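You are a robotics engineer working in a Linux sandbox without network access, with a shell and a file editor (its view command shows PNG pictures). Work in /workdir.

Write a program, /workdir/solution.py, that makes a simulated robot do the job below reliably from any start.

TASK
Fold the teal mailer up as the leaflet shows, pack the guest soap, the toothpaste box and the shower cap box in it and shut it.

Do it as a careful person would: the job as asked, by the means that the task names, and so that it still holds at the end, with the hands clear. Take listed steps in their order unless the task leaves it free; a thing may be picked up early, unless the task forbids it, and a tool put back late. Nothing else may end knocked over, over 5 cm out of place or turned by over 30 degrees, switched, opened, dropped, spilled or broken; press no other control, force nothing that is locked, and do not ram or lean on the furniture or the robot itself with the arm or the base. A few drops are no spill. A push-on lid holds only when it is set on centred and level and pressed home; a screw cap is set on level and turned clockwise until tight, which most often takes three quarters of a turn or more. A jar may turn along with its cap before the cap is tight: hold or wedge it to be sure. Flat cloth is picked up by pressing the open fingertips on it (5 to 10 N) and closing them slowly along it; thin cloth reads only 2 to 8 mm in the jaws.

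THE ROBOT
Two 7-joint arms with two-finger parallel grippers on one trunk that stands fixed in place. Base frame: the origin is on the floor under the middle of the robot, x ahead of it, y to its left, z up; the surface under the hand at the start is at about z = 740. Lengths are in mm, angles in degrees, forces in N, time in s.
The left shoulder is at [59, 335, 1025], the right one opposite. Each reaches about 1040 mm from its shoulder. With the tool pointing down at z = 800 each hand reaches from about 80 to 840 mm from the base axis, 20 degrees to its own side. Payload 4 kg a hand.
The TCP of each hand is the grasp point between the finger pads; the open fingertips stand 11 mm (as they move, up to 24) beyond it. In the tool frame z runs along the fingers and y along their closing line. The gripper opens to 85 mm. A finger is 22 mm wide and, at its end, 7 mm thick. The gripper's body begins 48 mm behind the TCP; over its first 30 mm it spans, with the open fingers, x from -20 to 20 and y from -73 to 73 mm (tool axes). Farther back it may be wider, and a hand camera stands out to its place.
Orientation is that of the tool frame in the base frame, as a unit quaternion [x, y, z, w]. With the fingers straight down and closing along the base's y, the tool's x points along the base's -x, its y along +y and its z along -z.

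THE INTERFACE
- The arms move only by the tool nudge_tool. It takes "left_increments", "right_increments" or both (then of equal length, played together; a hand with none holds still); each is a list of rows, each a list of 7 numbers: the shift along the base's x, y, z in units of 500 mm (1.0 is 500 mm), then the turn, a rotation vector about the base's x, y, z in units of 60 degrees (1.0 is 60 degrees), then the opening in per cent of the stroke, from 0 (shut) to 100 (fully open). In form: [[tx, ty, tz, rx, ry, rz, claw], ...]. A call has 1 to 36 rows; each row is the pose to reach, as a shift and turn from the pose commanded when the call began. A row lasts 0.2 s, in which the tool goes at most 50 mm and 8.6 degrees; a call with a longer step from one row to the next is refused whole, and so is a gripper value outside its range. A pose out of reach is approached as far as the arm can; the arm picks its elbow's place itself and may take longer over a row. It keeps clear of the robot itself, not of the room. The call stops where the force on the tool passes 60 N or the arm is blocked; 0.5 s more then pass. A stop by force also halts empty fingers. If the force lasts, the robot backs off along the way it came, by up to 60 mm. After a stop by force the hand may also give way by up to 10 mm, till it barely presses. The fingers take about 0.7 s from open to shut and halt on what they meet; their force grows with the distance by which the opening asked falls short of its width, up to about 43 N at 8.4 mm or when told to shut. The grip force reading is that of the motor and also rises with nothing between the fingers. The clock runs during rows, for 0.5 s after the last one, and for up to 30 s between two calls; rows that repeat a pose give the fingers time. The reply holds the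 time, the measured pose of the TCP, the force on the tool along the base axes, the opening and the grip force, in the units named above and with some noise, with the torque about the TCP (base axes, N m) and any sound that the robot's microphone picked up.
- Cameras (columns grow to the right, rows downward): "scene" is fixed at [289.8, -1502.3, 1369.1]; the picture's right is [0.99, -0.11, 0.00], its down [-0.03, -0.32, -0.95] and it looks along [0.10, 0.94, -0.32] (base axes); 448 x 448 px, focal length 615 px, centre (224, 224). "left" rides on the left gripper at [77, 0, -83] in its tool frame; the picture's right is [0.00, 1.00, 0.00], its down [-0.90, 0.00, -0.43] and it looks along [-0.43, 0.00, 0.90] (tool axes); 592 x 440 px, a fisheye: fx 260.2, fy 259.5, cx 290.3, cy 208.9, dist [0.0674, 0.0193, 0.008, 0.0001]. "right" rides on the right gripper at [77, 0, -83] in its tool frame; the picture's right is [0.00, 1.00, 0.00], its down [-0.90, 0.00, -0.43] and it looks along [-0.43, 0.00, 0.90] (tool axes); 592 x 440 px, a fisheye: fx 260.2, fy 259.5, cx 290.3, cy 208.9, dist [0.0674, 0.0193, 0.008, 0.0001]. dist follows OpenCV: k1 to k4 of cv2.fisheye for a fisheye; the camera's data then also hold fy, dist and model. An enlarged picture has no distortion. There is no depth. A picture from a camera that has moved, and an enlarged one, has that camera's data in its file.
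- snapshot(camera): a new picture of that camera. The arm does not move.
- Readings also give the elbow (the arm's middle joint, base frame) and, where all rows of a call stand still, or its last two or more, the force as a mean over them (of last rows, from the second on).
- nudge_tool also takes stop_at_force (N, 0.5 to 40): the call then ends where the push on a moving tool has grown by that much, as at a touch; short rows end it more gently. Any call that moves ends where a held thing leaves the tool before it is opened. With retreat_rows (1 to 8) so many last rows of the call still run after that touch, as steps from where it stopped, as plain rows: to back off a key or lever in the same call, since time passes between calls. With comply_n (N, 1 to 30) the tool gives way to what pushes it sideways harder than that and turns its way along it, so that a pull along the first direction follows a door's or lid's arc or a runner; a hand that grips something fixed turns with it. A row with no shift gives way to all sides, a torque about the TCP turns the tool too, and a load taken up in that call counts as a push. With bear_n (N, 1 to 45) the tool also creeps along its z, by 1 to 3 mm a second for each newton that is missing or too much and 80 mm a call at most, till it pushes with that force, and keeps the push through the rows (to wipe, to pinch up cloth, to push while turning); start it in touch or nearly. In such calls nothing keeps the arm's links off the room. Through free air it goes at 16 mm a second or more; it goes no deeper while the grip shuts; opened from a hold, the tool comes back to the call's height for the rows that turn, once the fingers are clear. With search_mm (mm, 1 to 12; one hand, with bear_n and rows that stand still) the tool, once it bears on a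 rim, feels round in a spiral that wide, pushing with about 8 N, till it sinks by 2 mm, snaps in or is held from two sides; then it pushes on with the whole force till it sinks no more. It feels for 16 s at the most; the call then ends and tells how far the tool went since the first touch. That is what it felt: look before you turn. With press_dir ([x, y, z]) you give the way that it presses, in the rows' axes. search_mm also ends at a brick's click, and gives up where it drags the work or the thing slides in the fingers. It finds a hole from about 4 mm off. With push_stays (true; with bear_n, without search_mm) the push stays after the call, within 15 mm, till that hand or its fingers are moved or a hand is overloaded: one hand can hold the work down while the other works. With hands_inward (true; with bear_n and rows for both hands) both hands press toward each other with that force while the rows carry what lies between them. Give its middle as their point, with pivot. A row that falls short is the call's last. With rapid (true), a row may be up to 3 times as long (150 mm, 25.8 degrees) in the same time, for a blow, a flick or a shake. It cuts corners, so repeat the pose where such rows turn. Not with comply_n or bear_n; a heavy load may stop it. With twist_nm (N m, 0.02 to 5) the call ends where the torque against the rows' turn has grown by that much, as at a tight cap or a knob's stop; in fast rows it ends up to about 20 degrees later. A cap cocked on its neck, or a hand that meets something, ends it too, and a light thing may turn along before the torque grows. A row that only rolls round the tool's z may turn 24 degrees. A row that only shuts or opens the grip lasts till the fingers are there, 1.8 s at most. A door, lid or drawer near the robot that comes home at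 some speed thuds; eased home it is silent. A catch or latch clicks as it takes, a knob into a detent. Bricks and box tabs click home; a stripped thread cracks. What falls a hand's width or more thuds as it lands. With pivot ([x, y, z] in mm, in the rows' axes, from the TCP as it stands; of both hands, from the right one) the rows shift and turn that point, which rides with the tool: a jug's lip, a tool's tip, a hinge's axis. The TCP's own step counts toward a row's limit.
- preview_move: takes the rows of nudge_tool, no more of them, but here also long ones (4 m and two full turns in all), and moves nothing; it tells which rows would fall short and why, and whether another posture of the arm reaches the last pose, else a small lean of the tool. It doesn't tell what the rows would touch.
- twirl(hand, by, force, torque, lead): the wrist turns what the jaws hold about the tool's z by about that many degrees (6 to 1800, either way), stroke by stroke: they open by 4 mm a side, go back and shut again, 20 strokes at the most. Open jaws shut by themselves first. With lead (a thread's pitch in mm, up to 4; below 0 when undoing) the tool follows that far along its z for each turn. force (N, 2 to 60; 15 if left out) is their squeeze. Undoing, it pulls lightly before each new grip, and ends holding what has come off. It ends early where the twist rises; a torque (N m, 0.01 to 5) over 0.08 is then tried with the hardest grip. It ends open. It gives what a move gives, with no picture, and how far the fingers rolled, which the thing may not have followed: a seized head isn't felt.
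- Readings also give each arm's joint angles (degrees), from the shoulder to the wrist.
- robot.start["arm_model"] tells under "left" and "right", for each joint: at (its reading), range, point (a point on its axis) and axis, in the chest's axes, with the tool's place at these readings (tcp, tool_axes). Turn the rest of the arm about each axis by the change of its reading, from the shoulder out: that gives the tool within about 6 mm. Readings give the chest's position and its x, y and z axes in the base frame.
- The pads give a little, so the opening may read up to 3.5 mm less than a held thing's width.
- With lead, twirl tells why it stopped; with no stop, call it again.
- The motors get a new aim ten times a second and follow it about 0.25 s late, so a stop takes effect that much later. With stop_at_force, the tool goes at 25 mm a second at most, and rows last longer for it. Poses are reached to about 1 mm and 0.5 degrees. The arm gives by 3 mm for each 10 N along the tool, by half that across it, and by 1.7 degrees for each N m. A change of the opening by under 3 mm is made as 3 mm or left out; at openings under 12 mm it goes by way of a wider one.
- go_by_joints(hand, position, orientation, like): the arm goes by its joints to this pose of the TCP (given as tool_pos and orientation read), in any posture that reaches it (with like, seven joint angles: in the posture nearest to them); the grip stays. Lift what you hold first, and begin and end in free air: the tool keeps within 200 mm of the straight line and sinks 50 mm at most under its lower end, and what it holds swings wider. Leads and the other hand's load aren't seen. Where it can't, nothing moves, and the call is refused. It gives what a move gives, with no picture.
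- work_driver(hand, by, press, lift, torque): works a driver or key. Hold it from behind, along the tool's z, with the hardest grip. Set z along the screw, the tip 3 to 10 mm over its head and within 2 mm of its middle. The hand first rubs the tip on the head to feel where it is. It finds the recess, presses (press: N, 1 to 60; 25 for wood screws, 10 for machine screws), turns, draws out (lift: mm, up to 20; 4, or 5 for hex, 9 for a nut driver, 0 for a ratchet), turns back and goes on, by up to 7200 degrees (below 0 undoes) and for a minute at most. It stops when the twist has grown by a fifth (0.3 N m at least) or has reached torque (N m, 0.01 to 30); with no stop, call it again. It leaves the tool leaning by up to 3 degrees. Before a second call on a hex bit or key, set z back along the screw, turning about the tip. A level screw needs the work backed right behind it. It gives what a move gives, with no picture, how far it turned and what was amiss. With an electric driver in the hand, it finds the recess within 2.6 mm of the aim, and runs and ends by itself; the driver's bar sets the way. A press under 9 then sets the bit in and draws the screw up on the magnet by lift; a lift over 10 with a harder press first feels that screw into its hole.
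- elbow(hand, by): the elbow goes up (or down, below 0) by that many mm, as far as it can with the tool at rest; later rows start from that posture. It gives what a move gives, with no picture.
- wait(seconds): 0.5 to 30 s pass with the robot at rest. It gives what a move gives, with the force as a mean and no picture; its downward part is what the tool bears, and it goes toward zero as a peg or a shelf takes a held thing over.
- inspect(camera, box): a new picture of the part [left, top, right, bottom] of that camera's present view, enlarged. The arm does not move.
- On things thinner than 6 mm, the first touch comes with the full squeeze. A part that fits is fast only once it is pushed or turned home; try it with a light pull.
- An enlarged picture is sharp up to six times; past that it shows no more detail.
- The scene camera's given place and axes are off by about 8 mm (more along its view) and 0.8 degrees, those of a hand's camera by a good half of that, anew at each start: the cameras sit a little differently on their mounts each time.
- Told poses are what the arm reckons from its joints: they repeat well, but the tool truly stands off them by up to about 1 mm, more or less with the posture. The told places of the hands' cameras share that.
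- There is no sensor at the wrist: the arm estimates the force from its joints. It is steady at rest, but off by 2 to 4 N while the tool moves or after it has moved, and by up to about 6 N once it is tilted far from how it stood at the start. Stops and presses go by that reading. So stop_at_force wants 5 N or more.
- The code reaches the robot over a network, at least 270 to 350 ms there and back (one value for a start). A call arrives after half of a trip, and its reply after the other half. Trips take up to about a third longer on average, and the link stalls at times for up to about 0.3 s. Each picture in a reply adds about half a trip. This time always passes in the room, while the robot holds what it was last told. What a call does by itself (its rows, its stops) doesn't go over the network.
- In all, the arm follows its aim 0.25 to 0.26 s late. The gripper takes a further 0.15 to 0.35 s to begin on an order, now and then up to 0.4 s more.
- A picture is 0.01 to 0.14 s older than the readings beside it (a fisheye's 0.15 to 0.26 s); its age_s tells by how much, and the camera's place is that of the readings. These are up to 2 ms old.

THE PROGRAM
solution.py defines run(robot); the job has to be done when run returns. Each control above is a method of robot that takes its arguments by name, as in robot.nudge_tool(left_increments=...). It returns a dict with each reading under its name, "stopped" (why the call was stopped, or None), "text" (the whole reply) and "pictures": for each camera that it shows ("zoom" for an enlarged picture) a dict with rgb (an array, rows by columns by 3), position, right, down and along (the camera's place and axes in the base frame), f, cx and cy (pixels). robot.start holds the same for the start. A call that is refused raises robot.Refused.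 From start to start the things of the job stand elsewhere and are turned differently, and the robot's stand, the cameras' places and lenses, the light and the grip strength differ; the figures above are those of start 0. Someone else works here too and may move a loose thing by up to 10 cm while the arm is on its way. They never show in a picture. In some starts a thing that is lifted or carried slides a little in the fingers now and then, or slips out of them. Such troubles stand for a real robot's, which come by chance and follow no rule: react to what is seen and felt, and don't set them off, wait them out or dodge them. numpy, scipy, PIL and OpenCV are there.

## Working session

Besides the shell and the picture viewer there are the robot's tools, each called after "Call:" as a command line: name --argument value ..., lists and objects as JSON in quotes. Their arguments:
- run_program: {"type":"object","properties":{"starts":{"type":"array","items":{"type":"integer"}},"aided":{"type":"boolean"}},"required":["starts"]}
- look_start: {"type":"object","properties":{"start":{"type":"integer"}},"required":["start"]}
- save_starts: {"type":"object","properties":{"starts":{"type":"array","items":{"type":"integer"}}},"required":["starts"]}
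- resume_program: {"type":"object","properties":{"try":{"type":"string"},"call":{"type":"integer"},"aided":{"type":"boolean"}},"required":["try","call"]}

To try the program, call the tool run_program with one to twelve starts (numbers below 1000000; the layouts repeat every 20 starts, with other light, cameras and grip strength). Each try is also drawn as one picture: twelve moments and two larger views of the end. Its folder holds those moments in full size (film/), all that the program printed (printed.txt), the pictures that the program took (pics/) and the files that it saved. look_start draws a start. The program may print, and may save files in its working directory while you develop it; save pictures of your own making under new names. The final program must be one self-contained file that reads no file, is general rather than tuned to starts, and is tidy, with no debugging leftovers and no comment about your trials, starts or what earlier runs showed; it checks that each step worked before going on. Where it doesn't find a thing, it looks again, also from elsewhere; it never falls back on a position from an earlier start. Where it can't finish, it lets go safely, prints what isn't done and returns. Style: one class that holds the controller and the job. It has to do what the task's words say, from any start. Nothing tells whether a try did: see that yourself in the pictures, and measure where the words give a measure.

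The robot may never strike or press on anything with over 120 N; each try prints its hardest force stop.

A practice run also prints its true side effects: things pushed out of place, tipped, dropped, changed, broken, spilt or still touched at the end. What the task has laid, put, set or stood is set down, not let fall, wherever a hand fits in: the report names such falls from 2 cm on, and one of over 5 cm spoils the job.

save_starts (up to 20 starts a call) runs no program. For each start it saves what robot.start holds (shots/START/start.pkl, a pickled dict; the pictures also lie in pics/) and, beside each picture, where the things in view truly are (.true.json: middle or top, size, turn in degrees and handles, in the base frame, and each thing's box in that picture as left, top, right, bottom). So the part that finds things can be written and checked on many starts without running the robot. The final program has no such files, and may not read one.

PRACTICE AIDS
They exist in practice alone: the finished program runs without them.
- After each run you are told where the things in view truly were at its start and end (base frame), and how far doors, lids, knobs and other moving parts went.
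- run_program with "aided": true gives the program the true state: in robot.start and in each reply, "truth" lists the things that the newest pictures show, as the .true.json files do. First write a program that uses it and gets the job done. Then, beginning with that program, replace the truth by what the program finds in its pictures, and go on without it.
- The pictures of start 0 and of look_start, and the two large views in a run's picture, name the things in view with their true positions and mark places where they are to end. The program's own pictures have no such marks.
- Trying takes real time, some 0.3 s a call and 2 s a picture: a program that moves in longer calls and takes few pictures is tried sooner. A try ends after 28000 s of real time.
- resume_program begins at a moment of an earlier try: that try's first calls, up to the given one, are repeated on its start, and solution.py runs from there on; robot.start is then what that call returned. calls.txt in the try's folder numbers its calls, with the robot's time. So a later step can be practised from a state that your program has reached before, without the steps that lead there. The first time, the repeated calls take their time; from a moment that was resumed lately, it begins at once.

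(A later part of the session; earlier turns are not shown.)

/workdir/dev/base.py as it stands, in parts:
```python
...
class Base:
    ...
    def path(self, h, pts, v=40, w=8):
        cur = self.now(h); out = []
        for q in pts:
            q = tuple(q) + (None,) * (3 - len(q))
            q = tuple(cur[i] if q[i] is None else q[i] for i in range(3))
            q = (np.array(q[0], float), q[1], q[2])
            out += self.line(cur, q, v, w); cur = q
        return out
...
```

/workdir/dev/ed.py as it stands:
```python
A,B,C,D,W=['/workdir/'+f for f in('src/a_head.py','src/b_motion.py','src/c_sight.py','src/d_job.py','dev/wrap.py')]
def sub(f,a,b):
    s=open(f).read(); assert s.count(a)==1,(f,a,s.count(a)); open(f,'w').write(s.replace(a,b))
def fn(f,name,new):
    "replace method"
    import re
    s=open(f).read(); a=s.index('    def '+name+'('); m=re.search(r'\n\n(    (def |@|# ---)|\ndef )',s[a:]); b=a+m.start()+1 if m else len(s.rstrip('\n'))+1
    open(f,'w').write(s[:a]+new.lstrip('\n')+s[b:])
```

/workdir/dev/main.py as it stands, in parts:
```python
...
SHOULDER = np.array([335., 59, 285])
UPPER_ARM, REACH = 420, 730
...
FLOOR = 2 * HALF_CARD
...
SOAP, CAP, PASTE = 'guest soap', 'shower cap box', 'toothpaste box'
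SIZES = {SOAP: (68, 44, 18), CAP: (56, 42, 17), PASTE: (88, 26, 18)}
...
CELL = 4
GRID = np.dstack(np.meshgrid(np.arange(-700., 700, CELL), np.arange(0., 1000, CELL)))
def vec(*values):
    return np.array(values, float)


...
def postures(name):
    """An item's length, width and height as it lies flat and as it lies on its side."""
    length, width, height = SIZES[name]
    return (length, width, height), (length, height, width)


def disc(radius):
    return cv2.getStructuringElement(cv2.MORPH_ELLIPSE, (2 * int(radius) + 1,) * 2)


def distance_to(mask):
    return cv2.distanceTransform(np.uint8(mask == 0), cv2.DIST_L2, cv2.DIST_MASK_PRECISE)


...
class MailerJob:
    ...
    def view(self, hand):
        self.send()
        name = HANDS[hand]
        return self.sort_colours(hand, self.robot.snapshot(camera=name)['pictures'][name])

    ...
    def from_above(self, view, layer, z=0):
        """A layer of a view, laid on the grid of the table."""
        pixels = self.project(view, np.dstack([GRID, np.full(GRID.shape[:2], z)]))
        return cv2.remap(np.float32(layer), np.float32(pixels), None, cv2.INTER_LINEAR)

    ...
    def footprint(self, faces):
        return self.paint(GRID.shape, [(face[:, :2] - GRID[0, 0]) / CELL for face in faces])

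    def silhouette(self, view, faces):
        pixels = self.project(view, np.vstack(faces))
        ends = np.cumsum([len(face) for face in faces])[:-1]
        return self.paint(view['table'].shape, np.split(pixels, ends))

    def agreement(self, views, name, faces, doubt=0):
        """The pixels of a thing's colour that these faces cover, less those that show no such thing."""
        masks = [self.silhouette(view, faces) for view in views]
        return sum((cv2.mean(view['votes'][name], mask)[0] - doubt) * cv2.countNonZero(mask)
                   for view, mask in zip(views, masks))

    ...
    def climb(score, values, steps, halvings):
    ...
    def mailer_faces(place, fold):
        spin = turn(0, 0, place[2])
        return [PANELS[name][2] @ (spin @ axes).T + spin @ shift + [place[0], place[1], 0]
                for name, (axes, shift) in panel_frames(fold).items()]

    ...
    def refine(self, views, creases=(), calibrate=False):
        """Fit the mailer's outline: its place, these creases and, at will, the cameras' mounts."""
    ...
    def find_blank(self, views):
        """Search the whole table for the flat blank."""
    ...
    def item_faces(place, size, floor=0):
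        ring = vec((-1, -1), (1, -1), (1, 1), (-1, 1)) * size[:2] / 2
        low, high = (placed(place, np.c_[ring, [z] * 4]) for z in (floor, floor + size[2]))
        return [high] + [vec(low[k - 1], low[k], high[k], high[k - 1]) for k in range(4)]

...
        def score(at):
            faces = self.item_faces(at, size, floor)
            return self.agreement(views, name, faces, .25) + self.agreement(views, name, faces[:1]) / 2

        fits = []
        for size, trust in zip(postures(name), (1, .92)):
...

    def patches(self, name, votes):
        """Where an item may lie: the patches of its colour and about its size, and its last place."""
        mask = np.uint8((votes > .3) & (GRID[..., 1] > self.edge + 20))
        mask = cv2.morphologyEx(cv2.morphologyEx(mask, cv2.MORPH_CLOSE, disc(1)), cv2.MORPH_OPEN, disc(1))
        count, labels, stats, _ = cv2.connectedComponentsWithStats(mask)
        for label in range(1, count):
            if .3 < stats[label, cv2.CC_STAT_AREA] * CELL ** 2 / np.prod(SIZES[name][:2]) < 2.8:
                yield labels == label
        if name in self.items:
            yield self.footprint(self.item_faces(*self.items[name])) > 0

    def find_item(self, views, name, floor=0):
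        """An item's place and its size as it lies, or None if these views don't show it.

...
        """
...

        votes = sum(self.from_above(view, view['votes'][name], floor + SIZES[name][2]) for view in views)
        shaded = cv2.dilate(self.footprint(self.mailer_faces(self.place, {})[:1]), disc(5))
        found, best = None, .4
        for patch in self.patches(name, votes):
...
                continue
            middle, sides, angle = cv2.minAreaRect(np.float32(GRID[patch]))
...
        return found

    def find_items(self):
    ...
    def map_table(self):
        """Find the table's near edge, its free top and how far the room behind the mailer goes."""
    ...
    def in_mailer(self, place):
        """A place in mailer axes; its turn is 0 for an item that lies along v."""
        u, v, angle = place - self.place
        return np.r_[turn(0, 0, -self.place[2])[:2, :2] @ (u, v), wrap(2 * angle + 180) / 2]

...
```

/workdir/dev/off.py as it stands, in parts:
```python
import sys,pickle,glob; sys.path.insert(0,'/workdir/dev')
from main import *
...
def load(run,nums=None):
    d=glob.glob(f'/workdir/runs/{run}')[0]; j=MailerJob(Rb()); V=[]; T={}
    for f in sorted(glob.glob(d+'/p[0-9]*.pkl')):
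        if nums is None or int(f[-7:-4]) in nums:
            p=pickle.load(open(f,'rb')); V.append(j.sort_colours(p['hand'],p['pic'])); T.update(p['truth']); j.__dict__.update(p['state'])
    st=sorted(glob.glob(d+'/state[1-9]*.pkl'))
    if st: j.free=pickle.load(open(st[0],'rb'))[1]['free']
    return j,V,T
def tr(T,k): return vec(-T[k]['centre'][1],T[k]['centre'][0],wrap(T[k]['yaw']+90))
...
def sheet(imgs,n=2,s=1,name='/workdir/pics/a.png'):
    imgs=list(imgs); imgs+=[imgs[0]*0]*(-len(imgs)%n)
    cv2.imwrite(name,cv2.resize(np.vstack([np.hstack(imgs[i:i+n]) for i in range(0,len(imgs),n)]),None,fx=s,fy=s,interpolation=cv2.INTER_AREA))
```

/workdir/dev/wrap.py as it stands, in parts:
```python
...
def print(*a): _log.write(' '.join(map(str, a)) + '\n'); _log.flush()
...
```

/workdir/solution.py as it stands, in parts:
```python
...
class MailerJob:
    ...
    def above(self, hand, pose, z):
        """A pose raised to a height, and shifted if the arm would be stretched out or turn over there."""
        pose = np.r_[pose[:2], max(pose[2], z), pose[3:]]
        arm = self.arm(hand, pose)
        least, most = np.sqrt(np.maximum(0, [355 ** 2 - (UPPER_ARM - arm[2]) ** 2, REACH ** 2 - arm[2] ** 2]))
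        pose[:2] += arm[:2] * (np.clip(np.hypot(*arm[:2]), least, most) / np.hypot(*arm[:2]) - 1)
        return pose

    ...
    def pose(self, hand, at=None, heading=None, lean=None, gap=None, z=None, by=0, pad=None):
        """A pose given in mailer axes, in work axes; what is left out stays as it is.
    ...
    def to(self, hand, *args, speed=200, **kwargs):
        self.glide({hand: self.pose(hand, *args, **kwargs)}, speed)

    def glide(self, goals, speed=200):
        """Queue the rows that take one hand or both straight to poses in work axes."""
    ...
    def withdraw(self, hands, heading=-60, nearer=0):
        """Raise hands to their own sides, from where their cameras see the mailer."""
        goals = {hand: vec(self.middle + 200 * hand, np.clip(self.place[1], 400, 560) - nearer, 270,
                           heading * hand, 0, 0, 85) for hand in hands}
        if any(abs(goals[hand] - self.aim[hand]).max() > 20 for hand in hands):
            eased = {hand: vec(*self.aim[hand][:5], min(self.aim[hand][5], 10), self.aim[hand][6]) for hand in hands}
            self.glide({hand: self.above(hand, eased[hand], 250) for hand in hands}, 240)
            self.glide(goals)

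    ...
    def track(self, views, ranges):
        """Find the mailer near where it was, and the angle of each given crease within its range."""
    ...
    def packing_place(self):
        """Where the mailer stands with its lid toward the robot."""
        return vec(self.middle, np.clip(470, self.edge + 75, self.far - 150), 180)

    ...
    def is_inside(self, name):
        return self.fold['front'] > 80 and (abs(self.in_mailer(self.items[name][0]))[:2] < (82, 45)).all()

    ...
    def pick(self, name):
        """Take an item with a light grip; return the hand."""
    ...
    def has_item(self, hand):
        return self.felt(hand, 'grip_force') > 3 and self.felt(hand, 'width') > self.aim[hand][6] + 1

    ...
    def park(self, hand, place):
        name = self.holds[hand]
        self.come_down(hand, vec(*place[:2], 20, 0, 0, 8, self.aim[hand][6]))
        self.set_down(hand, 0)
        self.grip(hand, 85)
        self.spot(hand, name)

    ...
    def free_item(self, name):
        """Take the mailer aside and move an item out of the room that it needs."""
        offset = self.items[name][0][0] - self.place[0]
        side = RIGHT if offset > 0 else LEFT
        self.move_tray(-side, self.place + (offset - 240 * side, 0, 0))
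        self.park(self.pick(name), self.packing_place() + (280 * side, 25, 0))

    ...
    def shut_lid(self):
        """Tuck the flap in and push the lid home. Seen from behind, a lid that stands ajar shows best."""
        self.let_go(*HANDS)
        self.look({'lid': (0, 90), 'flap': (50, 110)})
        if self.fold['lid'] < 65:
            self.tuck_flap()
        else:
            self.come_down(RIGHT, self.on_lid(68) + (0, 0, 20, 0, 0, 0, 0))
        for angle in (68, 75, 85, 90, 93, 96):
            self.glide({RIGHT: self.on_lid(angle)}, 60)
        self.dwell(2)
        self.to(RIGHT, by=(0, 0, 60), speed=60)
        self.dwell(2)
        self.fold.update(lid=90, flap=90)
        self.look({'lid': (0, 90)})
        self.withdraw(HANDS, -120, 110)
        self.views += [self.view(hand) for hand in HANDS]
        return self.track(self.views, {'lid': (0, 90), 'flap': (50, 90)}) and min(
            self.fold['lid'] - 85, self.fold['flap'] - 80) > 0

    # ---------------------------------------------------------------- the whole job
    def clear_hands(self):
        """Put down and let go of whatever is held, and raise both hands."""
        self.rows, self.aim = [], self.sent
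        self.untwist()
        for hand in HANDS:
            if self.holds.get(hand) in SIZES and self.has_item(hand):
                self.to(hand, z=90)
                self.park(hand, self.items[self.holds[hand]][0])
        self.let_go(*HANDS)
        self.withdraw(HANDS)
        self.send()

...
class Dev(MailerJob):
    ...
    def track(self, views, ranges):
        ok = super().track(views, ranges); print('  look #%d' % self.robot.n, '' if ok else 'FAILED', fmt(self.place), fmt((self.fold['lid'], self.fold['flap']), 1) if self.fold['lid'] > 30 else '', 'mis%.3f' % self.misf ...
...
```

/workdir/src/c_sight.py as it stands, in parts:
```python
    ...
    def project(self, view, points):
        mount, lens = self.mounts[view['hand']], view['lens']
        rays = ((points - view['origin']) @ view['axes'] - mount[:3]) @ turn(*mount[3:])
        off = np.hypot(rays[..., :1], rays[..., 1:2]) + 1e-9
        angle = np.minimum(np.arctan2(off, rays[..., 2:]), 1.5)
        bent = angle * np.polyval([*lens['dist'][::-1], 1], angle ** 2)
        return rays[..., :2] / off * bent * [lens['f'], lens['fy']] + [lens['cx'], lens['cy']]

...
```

View /workdir/pics/a.png

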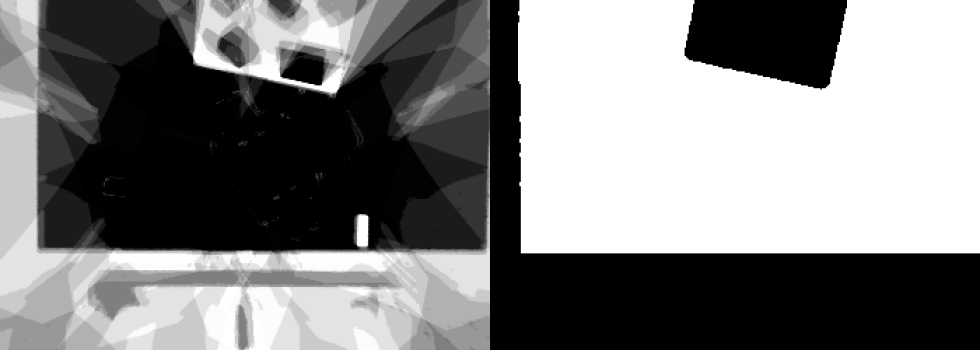

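```bash
cd /workdir && cat > /tmp/e.py <<'E'
import sys; sys.path.insert(0,'/workdir/dev')
from ed import *
fn(C,'fit_item','''
    def fit_item(self, views, name, guess, floor):
        """The place near a guess and the posture that best fit an item."""
        def score(at):
            faces = self.item_faces(at, size, floor)
            return self.agreement(views, name, faces, .25) + self.agreement(views, name, faces[:1]) / 2

        fits = []
        for size, trust in zip(postures(name), (1, .92)):
            place, best = self.climb(score, guess, [4, 4, 6], 3)
            fits.append((best * trust, place, size))
        return max(fits, key=lambda fit: fit[0])[1:]
''')
fn(C,'find_item','''
    def find_item(self, views, name, floor=0):
        """An item's place and its size as it lies, or None if these views don't show it.

        Its colour has to fill its top and to end there: floor and leaflet are as pale as the toothpaste.
        """
        def apart(patch):
            return (votes < .1 * shaded)[abs(distance_to(patch) - 5) < 2.5].mean() if patch.any() else 0

        votes = sum(self.from_above(view, view['votes'][name], floor + SIZES[name][2]) for view in views)
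        shaded = cv2.dilate(self.footprint(self.mailer_faces(self.place, {})[:1]), disc(5))
        found, best = None, .4
        for patch in self.patches(name, votes):
            if apart(patch) < .55 or distance_to(self.free)[patch].min() > 8:
                continue
            middle, sides, angle = cv2.minAreaRect(np.float32(GRID[patch]))
            place, size = self.fit_item(views, name, vec(*middle, angle + 90 * (sides[0] < sides[1])), floor)
            top = self.footprint(self.item_faces(place, size)[:1]) > 0
            rating = apart(top) * (votes[top] > .3).sum() * CELL ** 2 / (size[0] * size[1])
            if rating > best and np.hypot(*abs(place[:2]) - SHOULDER[:2]) < REACH + 30:
                found, best = (place, size), rating
        return found
''')
E
python3 /tmp/e.py && dev/mk && python3 - <<'E'
s=open('/workdir/dev/main.py').read()
s=s.replace("            if rating > best and","            self.__dict__.setdefault('R',[]).append((name,rating,place))\n            if rating > best and")
open('/workdir/dev/main.py','w').write(s)
E
cat > dev/items.py <<'E'
# needs dev/main.py patched to record ratings in j.R
import sys,re; sys.path.insert(0,'/workdir/dev')
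from off import *
from multiprocessing import Pool
cv2.setNumThreads(1)
jobs=[]
for d in sorted(glob.glob('/workdir/runs/03[89]*')+glob.glob('/workdir/runs/04[0178]*')):
    ns=[int(x[-7:-4]) for x in sorted(glob.glob(d+'/p[0-9]*.pkl'))]; run=d.split('/')[-1]
    if ns[0]<5: jobs+=[(run,ns[:8],k,0) for k in SIZES]
    for n,w,fl in re.findall(r' +item #(\d+) (\w+) (?:.* z-?\d+/(\d)|None)',open(d+'/log.txt').read())[3:40]:
        n=int(n); jobs.append((run,[k for k in (n-1,n) if k in ns],{'soap':SOAP,'cap':CAP,'toothpaste':PASTE}[w],int(fl or 0)))
def f(a):
    run,ns,name,fl=a; j,V,T=load(run,ns)
    if len(ns)==8: j.views=V; j.find_blank(V); j.refine(V,calibrate=True); j.map_table()
    j.R=[]; r=j.find_item(V,name,FLOOR if fl else 0); t=tr(T,name) if name in T else vec(9e3,9e3,0)
    good=[x[1] for x in j.R if np.hypot(*(x[2]-t)[:2])<15]; bad=[x[1] for x in j.R if np.hypot(*(x[2]-t)[:2])>=15]
    return a,max(good,default=0),max(bad,default=0)
R=Pool(4).map(f,jobs)
for n in (8,2,1):
    for name in SIZES:
        S=[r for r in R if len(r[0][1])==n and r[0][2]==name]
        print(n,name[:6],len(S),'unseen',sum(r[1]==0 for r in S),'true low',np.round(100*np.sort([r[1] for r in S if r[1]])[:6]),'false high',np.round(100*np.sort([r[2] for r in S])[-4:]))
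print([(r[0][:2],round(r[1],2),round(r[2],2)) for r in R if r[2]>.4 or (len(r[0][1])!=2 and r[1]<.5)])
E
python3 dev/items.py | sed 's/np.float64//g' | cut -c1-900
```

```text
8 guest  20 unseen 0 true low [108. 108. 108. 108. 109. 109.] false high [0 0 0 0]
8 shower 20 unseen 0 true low [102. 103. 106. 106. 106. 108.] false high [0 0 0 0]
8 toothp 20 unseen 0 true low [ 89. 101. 105. 106. 106. 108.] false high [71. 72. 76. 82.]
2 guest  27 unseen 8 true low [14. 26. 27. 50. 58. 59.] false high [ 0.  0.  0. 11.]
2 shower 26 unseen 10 true low [16. 24. 30. 56. 65. 77.] false high [0. 0. 0. 0.]
2 toothp 38 unseen 8 true low [30. 31. 36. 42. 73. 83.] false high [62. 65. 90. 98.]
1 guest  88 unseen 0 true low [ 98. 102. 104. 104. 105. 105.] false high [0. 0. 0. 0.]
1 shower 103 unseen 0 true low [83. 87. 91. 91. 91. 92.] false high [0. 0. 0. 0.]
1 toothp 116 unseen 0 true low [77. 78. 79. 79. 79. 79.] false high [47. 48. 59. 60.]
[(('038_start1', [4, 5, 7, 8, 10, 11, 13, 14]), (1.16), (0.71)), (('038_start12', [2, 3, 5, 6, 8, 9, 11, 12]), (1.09), (0.82)), (('038_start12', [43, 44]), (0.31), (0.9)), (('038_start17', [2, 3, 5, 6, 8, 9, 11, 12]), (1.06), (0.76)), (('040_start1', [4, 5, 7, 8, 10, 11, 13, 14]), (1.08), (0.44)), (('040_start2', [25]), (1.07), (0.59)), (('040_start4', [2, 3, 5, 6, 8, 9, 11, 12]), (1.2), (0.48)), (('041_start5', [25]), (1.04), (0.43)), (('041_start5', [27]), (1.02), (0.6)), (('041_start5', [32]), (1.08), (0.41)), (('041_start8', [4, 5, 7, 8, 10, 11, 13, 14]), (1.1), (0.52)), (('047_start10', [25]), (1.02), (0.47)), (('047_start10', [27]), (0.99), (0.48)), (('047_start11', [209, 210]), (0.0), (0.53)), (('047_start11', [220, 221]), 0, (0.49)), (('047_start14', [17]), (1.09), (0.43)), (('047_start9', [3, 4, 6, 7, 9, 10, 12, 13]), (1.06), (0.62)), (('047_start9',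 [36, 37]), 0, (0.47)), (('04
```

```bash
cd /workdir && cat > /tmp/e.py <<'E'
import sys; sys.path.insert(0,'/workdir/dev')
from ed import *
fn(C,'find_item','''
    def stands_out(self, view, name, place, size, floor):
        """How well an item's colour fills its top in a view and ends round it, up to 1."""
        votes, faces = view['votes'][name], self.item_faces(place, size, floor)
        near, wide = (self.silhouette(view, self.item_faces(place, size + vec(more, more, 0), floor))
                      for more in (14, 40))
        in_shade = (abs(self.in_mailer(place))[:2] < (90, 53)).all()
        other = np.float32(votes <= 0 if in_shade else votes < 0)
        return cv2.mean(votes, self.silhouette(view, faces[:1]))[0] * cv2.mean(other, np.uint8(wide > near))[0]

    def find_item(self, views, name, floor=0):
        """An item's place and its size as it lies, or None if these views don't show it."""
        votes = sum(self.from_above(view, view['votes'][name], floor + SIZES[name][2]) for view in views)
        found, best = None, .5
        for patch in self.patches(name, votes):
            middle, sides, angle = cv2.minAreaRect(np.float32(GRID[patch]))
            apart = (votes[abs(distance_to(patch) - 5) < 2.5] < .1).mean() > .55
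            on_table = distance_to(self.free)[patch].min() < 8
            if apart and on_table and np.hypot(*np.abs(middle) - SHOULDER[:2]) < REACH + 30:
                item = self.fit_item(views, name, vec(*middle, angle + 90 * (sides[0] < sides[1])), floor)
                rating = max(self.stands_out(view, name, *item, floor) for view in views)
                if rating > best:
                    found, best = item, rating
        return found
''')
sub(C,"        if name in self.items:\n            yield self.footprint(self.item_faces(*self.items[name])) > 0","        if name in self.items and abs(self.items[name][0][0]) < GRID[0, -1, 0]:\n            yield self.footprint(self.item_faces(*self.items[name])) > 0")
E
python3 /tmp/e.py && dev/mk && python3 - <<'E'
s=open('/workdir/dev/main.py').read()
s=s.replace("                if rating > best:","                self.__dict__.setdefault('R',[]).append((name,rating,item[0]))\n                if rating > best:")
open('/workdir/dev/main.py','w').write(s)
E
time python3 dev/items.py | sed 's/np.float64//g' | cut -c1-600
```

```text
8 guest  20 unseen 0 true low [ 98.  99. 100. 100. 100. 100.] false high [0 0 0 0]
8 shower 20 unseen 0 true low [93. 98. 99. 99. 99. 99.] false high [0 0 0 0]
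8 toothp 20 unseen 0 true low [88. 88. 89. 95. 97. 98.] false high [39. 40. 40. 40.]
2 guest  27 unseen 4 true low [-100.    7.   10.   81.   99.   99.] false high [ 0.  0.  0. 10.]
2 shower 26 unseen 8 true low [-100. -100.   11.   25.   48.   99.] false high [0. 0. 0. 0.]
2 toothp 38 unseen 5 true low [-100.    7.   11.   79.   80.   80.] false high [38. 38. 51. 52.]
1 guest  88 unseen 0 true low [98. 98. 99. 99. 99. 99.] false high [0. 0. 4. 9.]
1 shower 103 unseen 0 true low [82. 83. 85. 86. 86. 86.] false high [0. 0. 0. 0.]
1 toothp 116 unseen 0 true low [85. 85. 86. 87. 87. 88.] false high [53. 54. 73. 93.]
[(('038_start12', [36]), 0.98, 0.43), (('038_start12', [43, 44]), 0.97, 0.51), (('038_start17', [2, 3, 5, 6, 8, 9, 11, 12]), 0.89, 0.4), (('038_start17', [168]), 0.95, 0.47), (('040_start3', [142]), 0.99, 0.53), (('040_start4', [38]), 1.0, 0.41), (('040_start4', [43]), 0.98, 0.45), (('040_start4', [159]), 0.97, 0.51), (('041_start5', [25]), 0.99, 0.41), (('041_start5', [161]), 0.95, 0.53), (('041_start8', [41]), 1.0, 0.93), (('041_start8', [167]), 0.99, 0.51), (('041_start8', [175]), 0.94, 0.43), (('047_start10', [25]), 0.98, 0.51), (('047_start10', [137]), 0.98, 0.45), (('047_start11', [133])
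real	1m53.980s
user	3m42.005s
sys	0m1.409s
```

```bash
cd /workdir && cat > /tmp/a.py <<'E'
import sys,re; sys.path.insert(0,'dev')
from off import *
ims=[]
for run,n in (('041_start8',41),('040_start3',142)):
    j,V,T=load(run,[n]); j.R=[]; j.find_item(V,PASTE); v=V[0]; print(j.place,[(round(r[1],2),r[2]) for r in j.R if r[1]>.4])
    im=np.ascontiguousarray(np.uint8(v['lens']['rgb'])[...,::-1])
    for r in j.R:
        if r[1]>.4: cv2.polylines(im,[np.int32(j.project(v,j.item_faces(r[2],SIZES[PASTE])[0]))],True,(0,0,255),1)
    ims.append(im)
sheet(ims,2,.8)
E
python3 /tmp/a.py
```

```text
[-40.9 398.5 -87.4] [(0.41, array([730., 524.,  90.])), (1.0, array([407.5, 560. ,  90. ])), (0.93, array([303.2, 720.2, 186.8]))]
[ 31.2 469.8 180. ] [(0.53, array([690.5, 418. , 138. ])), (0.99, array([383.5, 574.5,  88.5])), (0.99, array([383.5, 574.5,  88.5]))]
```

View /workdir/pics/a.png

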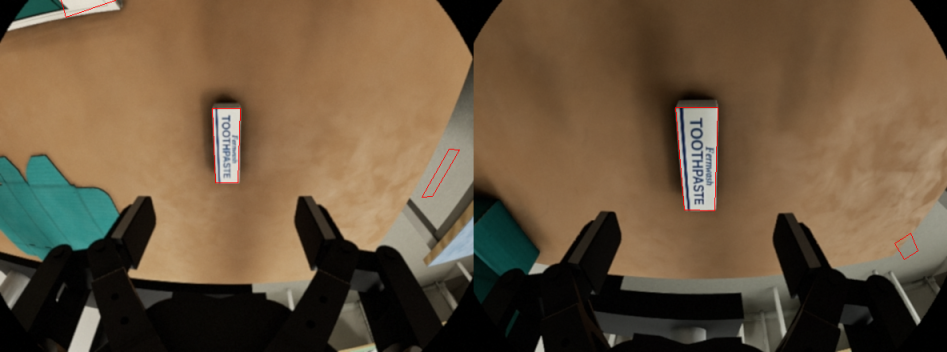

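```bash
cd /workdir && cat > /tmp/e.py <<'E'
import sys; sys.path.insert(0,'/workdir/dev')
from ed import *
fn(C,'stands_out','''
    def stands_out(self, view, name, place, size, floor):
        """How well an item's colour fills its top in a view and ends round it, up to 1."""
        votes, top = view['votes'][name], self.silhouette(view, self.item_faces(place, size, floor)[:1])
        near, wide = (self.silhouette(view, self.item_faces(place, size + vec(more, more, 0), floor))
                      for more in (14, 40))
        if near[[0, -1]].any() or near[:, [0, -1]].any():
            return 0
        in_shade = (abs(self.in_mailer(place))[:2] < (90, 53)).all()
        other = np.float32(votes <= 0 if in_shade else votes < 0)
        return cv2.mean(votes, top)[0] * cv2.mean(other, np.uint8(wide > near))[0]
''')
sub(C,"found, best = None, .5","found, best = None, .58")
sub(C,"        if name in self.items and abs(self.items[name][0][0]) < GRID[0, -1, 0]:","        if name in self.items:")
sub(C,"                if rating > best:","                if rating > best and abs(item[0][0]) < GRID[0, -1, 0] - 30:")
E
python3 /tmp/e.py && dev/mk && python3 - <<'E'
s=open('/workdir/dev/main.py').read()
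s=s.replace("                if rating > best and","                self.__dict__.setdefault('R',[]).append((name,rating*(abs(item[0][0])<666),item[0]))\n                if rating > best and")
open('/workdir/dev/main.py','w').write(s)
E
python3 dev/items.py | sed 's/np.float64//g' | cut -c1-500; dev/mk
```

```text
8 guest  20 unseen 0 true low [98. 99. 99. 99. 99. 99.] false high [0 0 0 0]
8 shower 20 unseen 0 true low [93. 98. 99. 99. 99. 99.] false high [0 0 0 0]
8 toothp 20 unseen 0 true low [88. 88. 89. 95. 96. 97.] false high [16. 21. 22. 28.]
2 guest  27 unseen 12 true low [-100.    7.   10.   31.   56.   81.] false high [ 0.  0.  0. 10.]
2 shower 26 unseen 12 true low [-100. -100.   11.   25.   37.   38.] false high [0. 0. 0. 0.]
2 toothp 38 unseen 10 true low [-100.    0.    6.    7.   11.   22.] false high [35. 36. 36. 38.]
1 guest  88 unseen 0 true low [98. 98. 99. 99. 99. 99.] false high [0. 0. 4. 5.]
1 shower 103 unseen 0 true low [82. 83. 85. 86. 86. 86.] false high [0. 0. 0. 0.]
1 toothp 116 unseen 0 true low [85. 85. 86. 87. 87. 88.] false high [40. 41. 42. 49.]
[(('041_start5', [25]), (0.99), (0.41)), (('041_start8', [175]), (0.94), (0.42)), (('047_start10', [25]), (0.98), (0.49))]
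```

```bash
cd /workdir && cat > /tmp/e.py <<'E'
import sys; sys.path.insert(0,'/workdir/dev')
from ed import *
sub(D,"self.park(self.pick(name), self.packing_place() + (280 * side, 25, 0))","self.park(self.pick(name), self.packing_place() + (235 * side, 25, 0))")
sub(D,'''            if self.holds.get(hand) in SIZES and self.has_item(hand):
                self.to(hand, z=90)
                self.park(hand, self.items[self.holds[hand]][0])
''','''            name = self.holds.get(hand)
            if name in SIZES and self.has_item(hand):
                self.to(hand, z=90)
                self.park(hand, self.place + (235 * hand, 25, 0) if self.is_inside(name) else self.items[name][0])
''')
sub(D,'''        return self.track(self.views, {'lid': (0, 90), 'flap': (50, 90)}) and min(
            self.fold['lid'] - 85, self.fold['flap'] - 80) > 0
''','''        seen = self.track(self.views, {'lid': (0, 90), 'flap': (50, 90)})
        return seen and self.fold['lid'] > 84 and self.fold['flap'] > 80
''')
sub(B,'''            eased = {hand: vec(*self.aim[hand][:5], min(self.aim[hand][5], 10), self.aim[hand][6]) for hand in hands}
            self.glide({hand: self.above(hand, eased[hand], 250) for hand in hands}, 240)
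''','''            righted = {hand: vec(*pose[:5], min(pose[5], 10), pose[6]) for hand, pose in self.aim.items()}
            self.glide({hand: self.above(hand, righted[hand], 250) for hand in hands}, 240)
''')
E
python3 /tmp/e.py && dev/mk final && awk 'length>118{print FILENAME": "FNR": "length}' solution.py; python3 -m pyflakes solution.py 2>&1 | head; wc solution.py; cat > /tmp/a.py <<'E'
import sys,re; sys.path.insert(0,'dev')
from off import *
for run,n,name in (('042',153,PASTE),('043',154,PASTE),('043',188,CAP),('044',192,CAP),('045',139,SOAP),('045',154,SOAP),('043',188,PASTE),('043',188,SOAP)):
    j,V,T=load(run+'_start7',[n-1,n]); j.items={}; r=j.find_item(V,name); print(run,n,name,r and r[0],tr(T,name))
# packed items seen from the waiting places, over all runs
out=[]
for d in sorted(glob.glob('runs/04[0178]*')):
    if not glob.glob(d+'/state15.pkl'): continue
    n=pickle.load(open(d+'/state15.pkl','rb'))[0]; j,V,T=load(d[5:],[n-1,n]); j.items={}
    out.append(''.join('x' if j.find_item(V,k) else '-' for k in SIZES))
print(out)
E
python3 /tmp/a.py
```

```text
python3.13: No module named pyflakes
 1277  7252 62680 solution.py
042 153 toothpaste box [149.3 490.4  93.3] [152. 491. -86.]
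043 154 toothpaste box [ 60.  468.   89.2] [ 78. 473. -90.]
043 188 shower cap box [ 20.  482.  175.5] [ 29. 476.  96.]
044 192 shower cap box [-16.  476.   93.8] [-28. 475.  89.]
045 139 guest soap [ 74. 472.  93.] [ 81. 473. -90.]
045 154 guest soap [148. 484.  90.] [151. 484. -89.]
043 188 toothpaste box [-25.5 461.5  93. ] [-30. 465. -92.]
043 188 guest soap [ 78. 469.  90.] [ 83. 470. -88.]
['xxx', 'xxx', 'xxx', 'xxx', 'xxx', 'xxx', 'xxx', 'xxx', 'xxx', 'xxx', 'xxx', 'xxx', 'xxx', 'xxx']
```

```bash
cd /workdir && rm -rf dev/src_049; cp -r src dev/src_049; cp solution.py dev/final_049.py; tail -5 solution.py; grep -c '#>' solution.py
```

```text
        print('Not done: ' + ', '.join(step[0] for step in steps) if steps else 'The mailer is packed and shut.')


def run(robot):
    MailerJob(robot).run()
0
```

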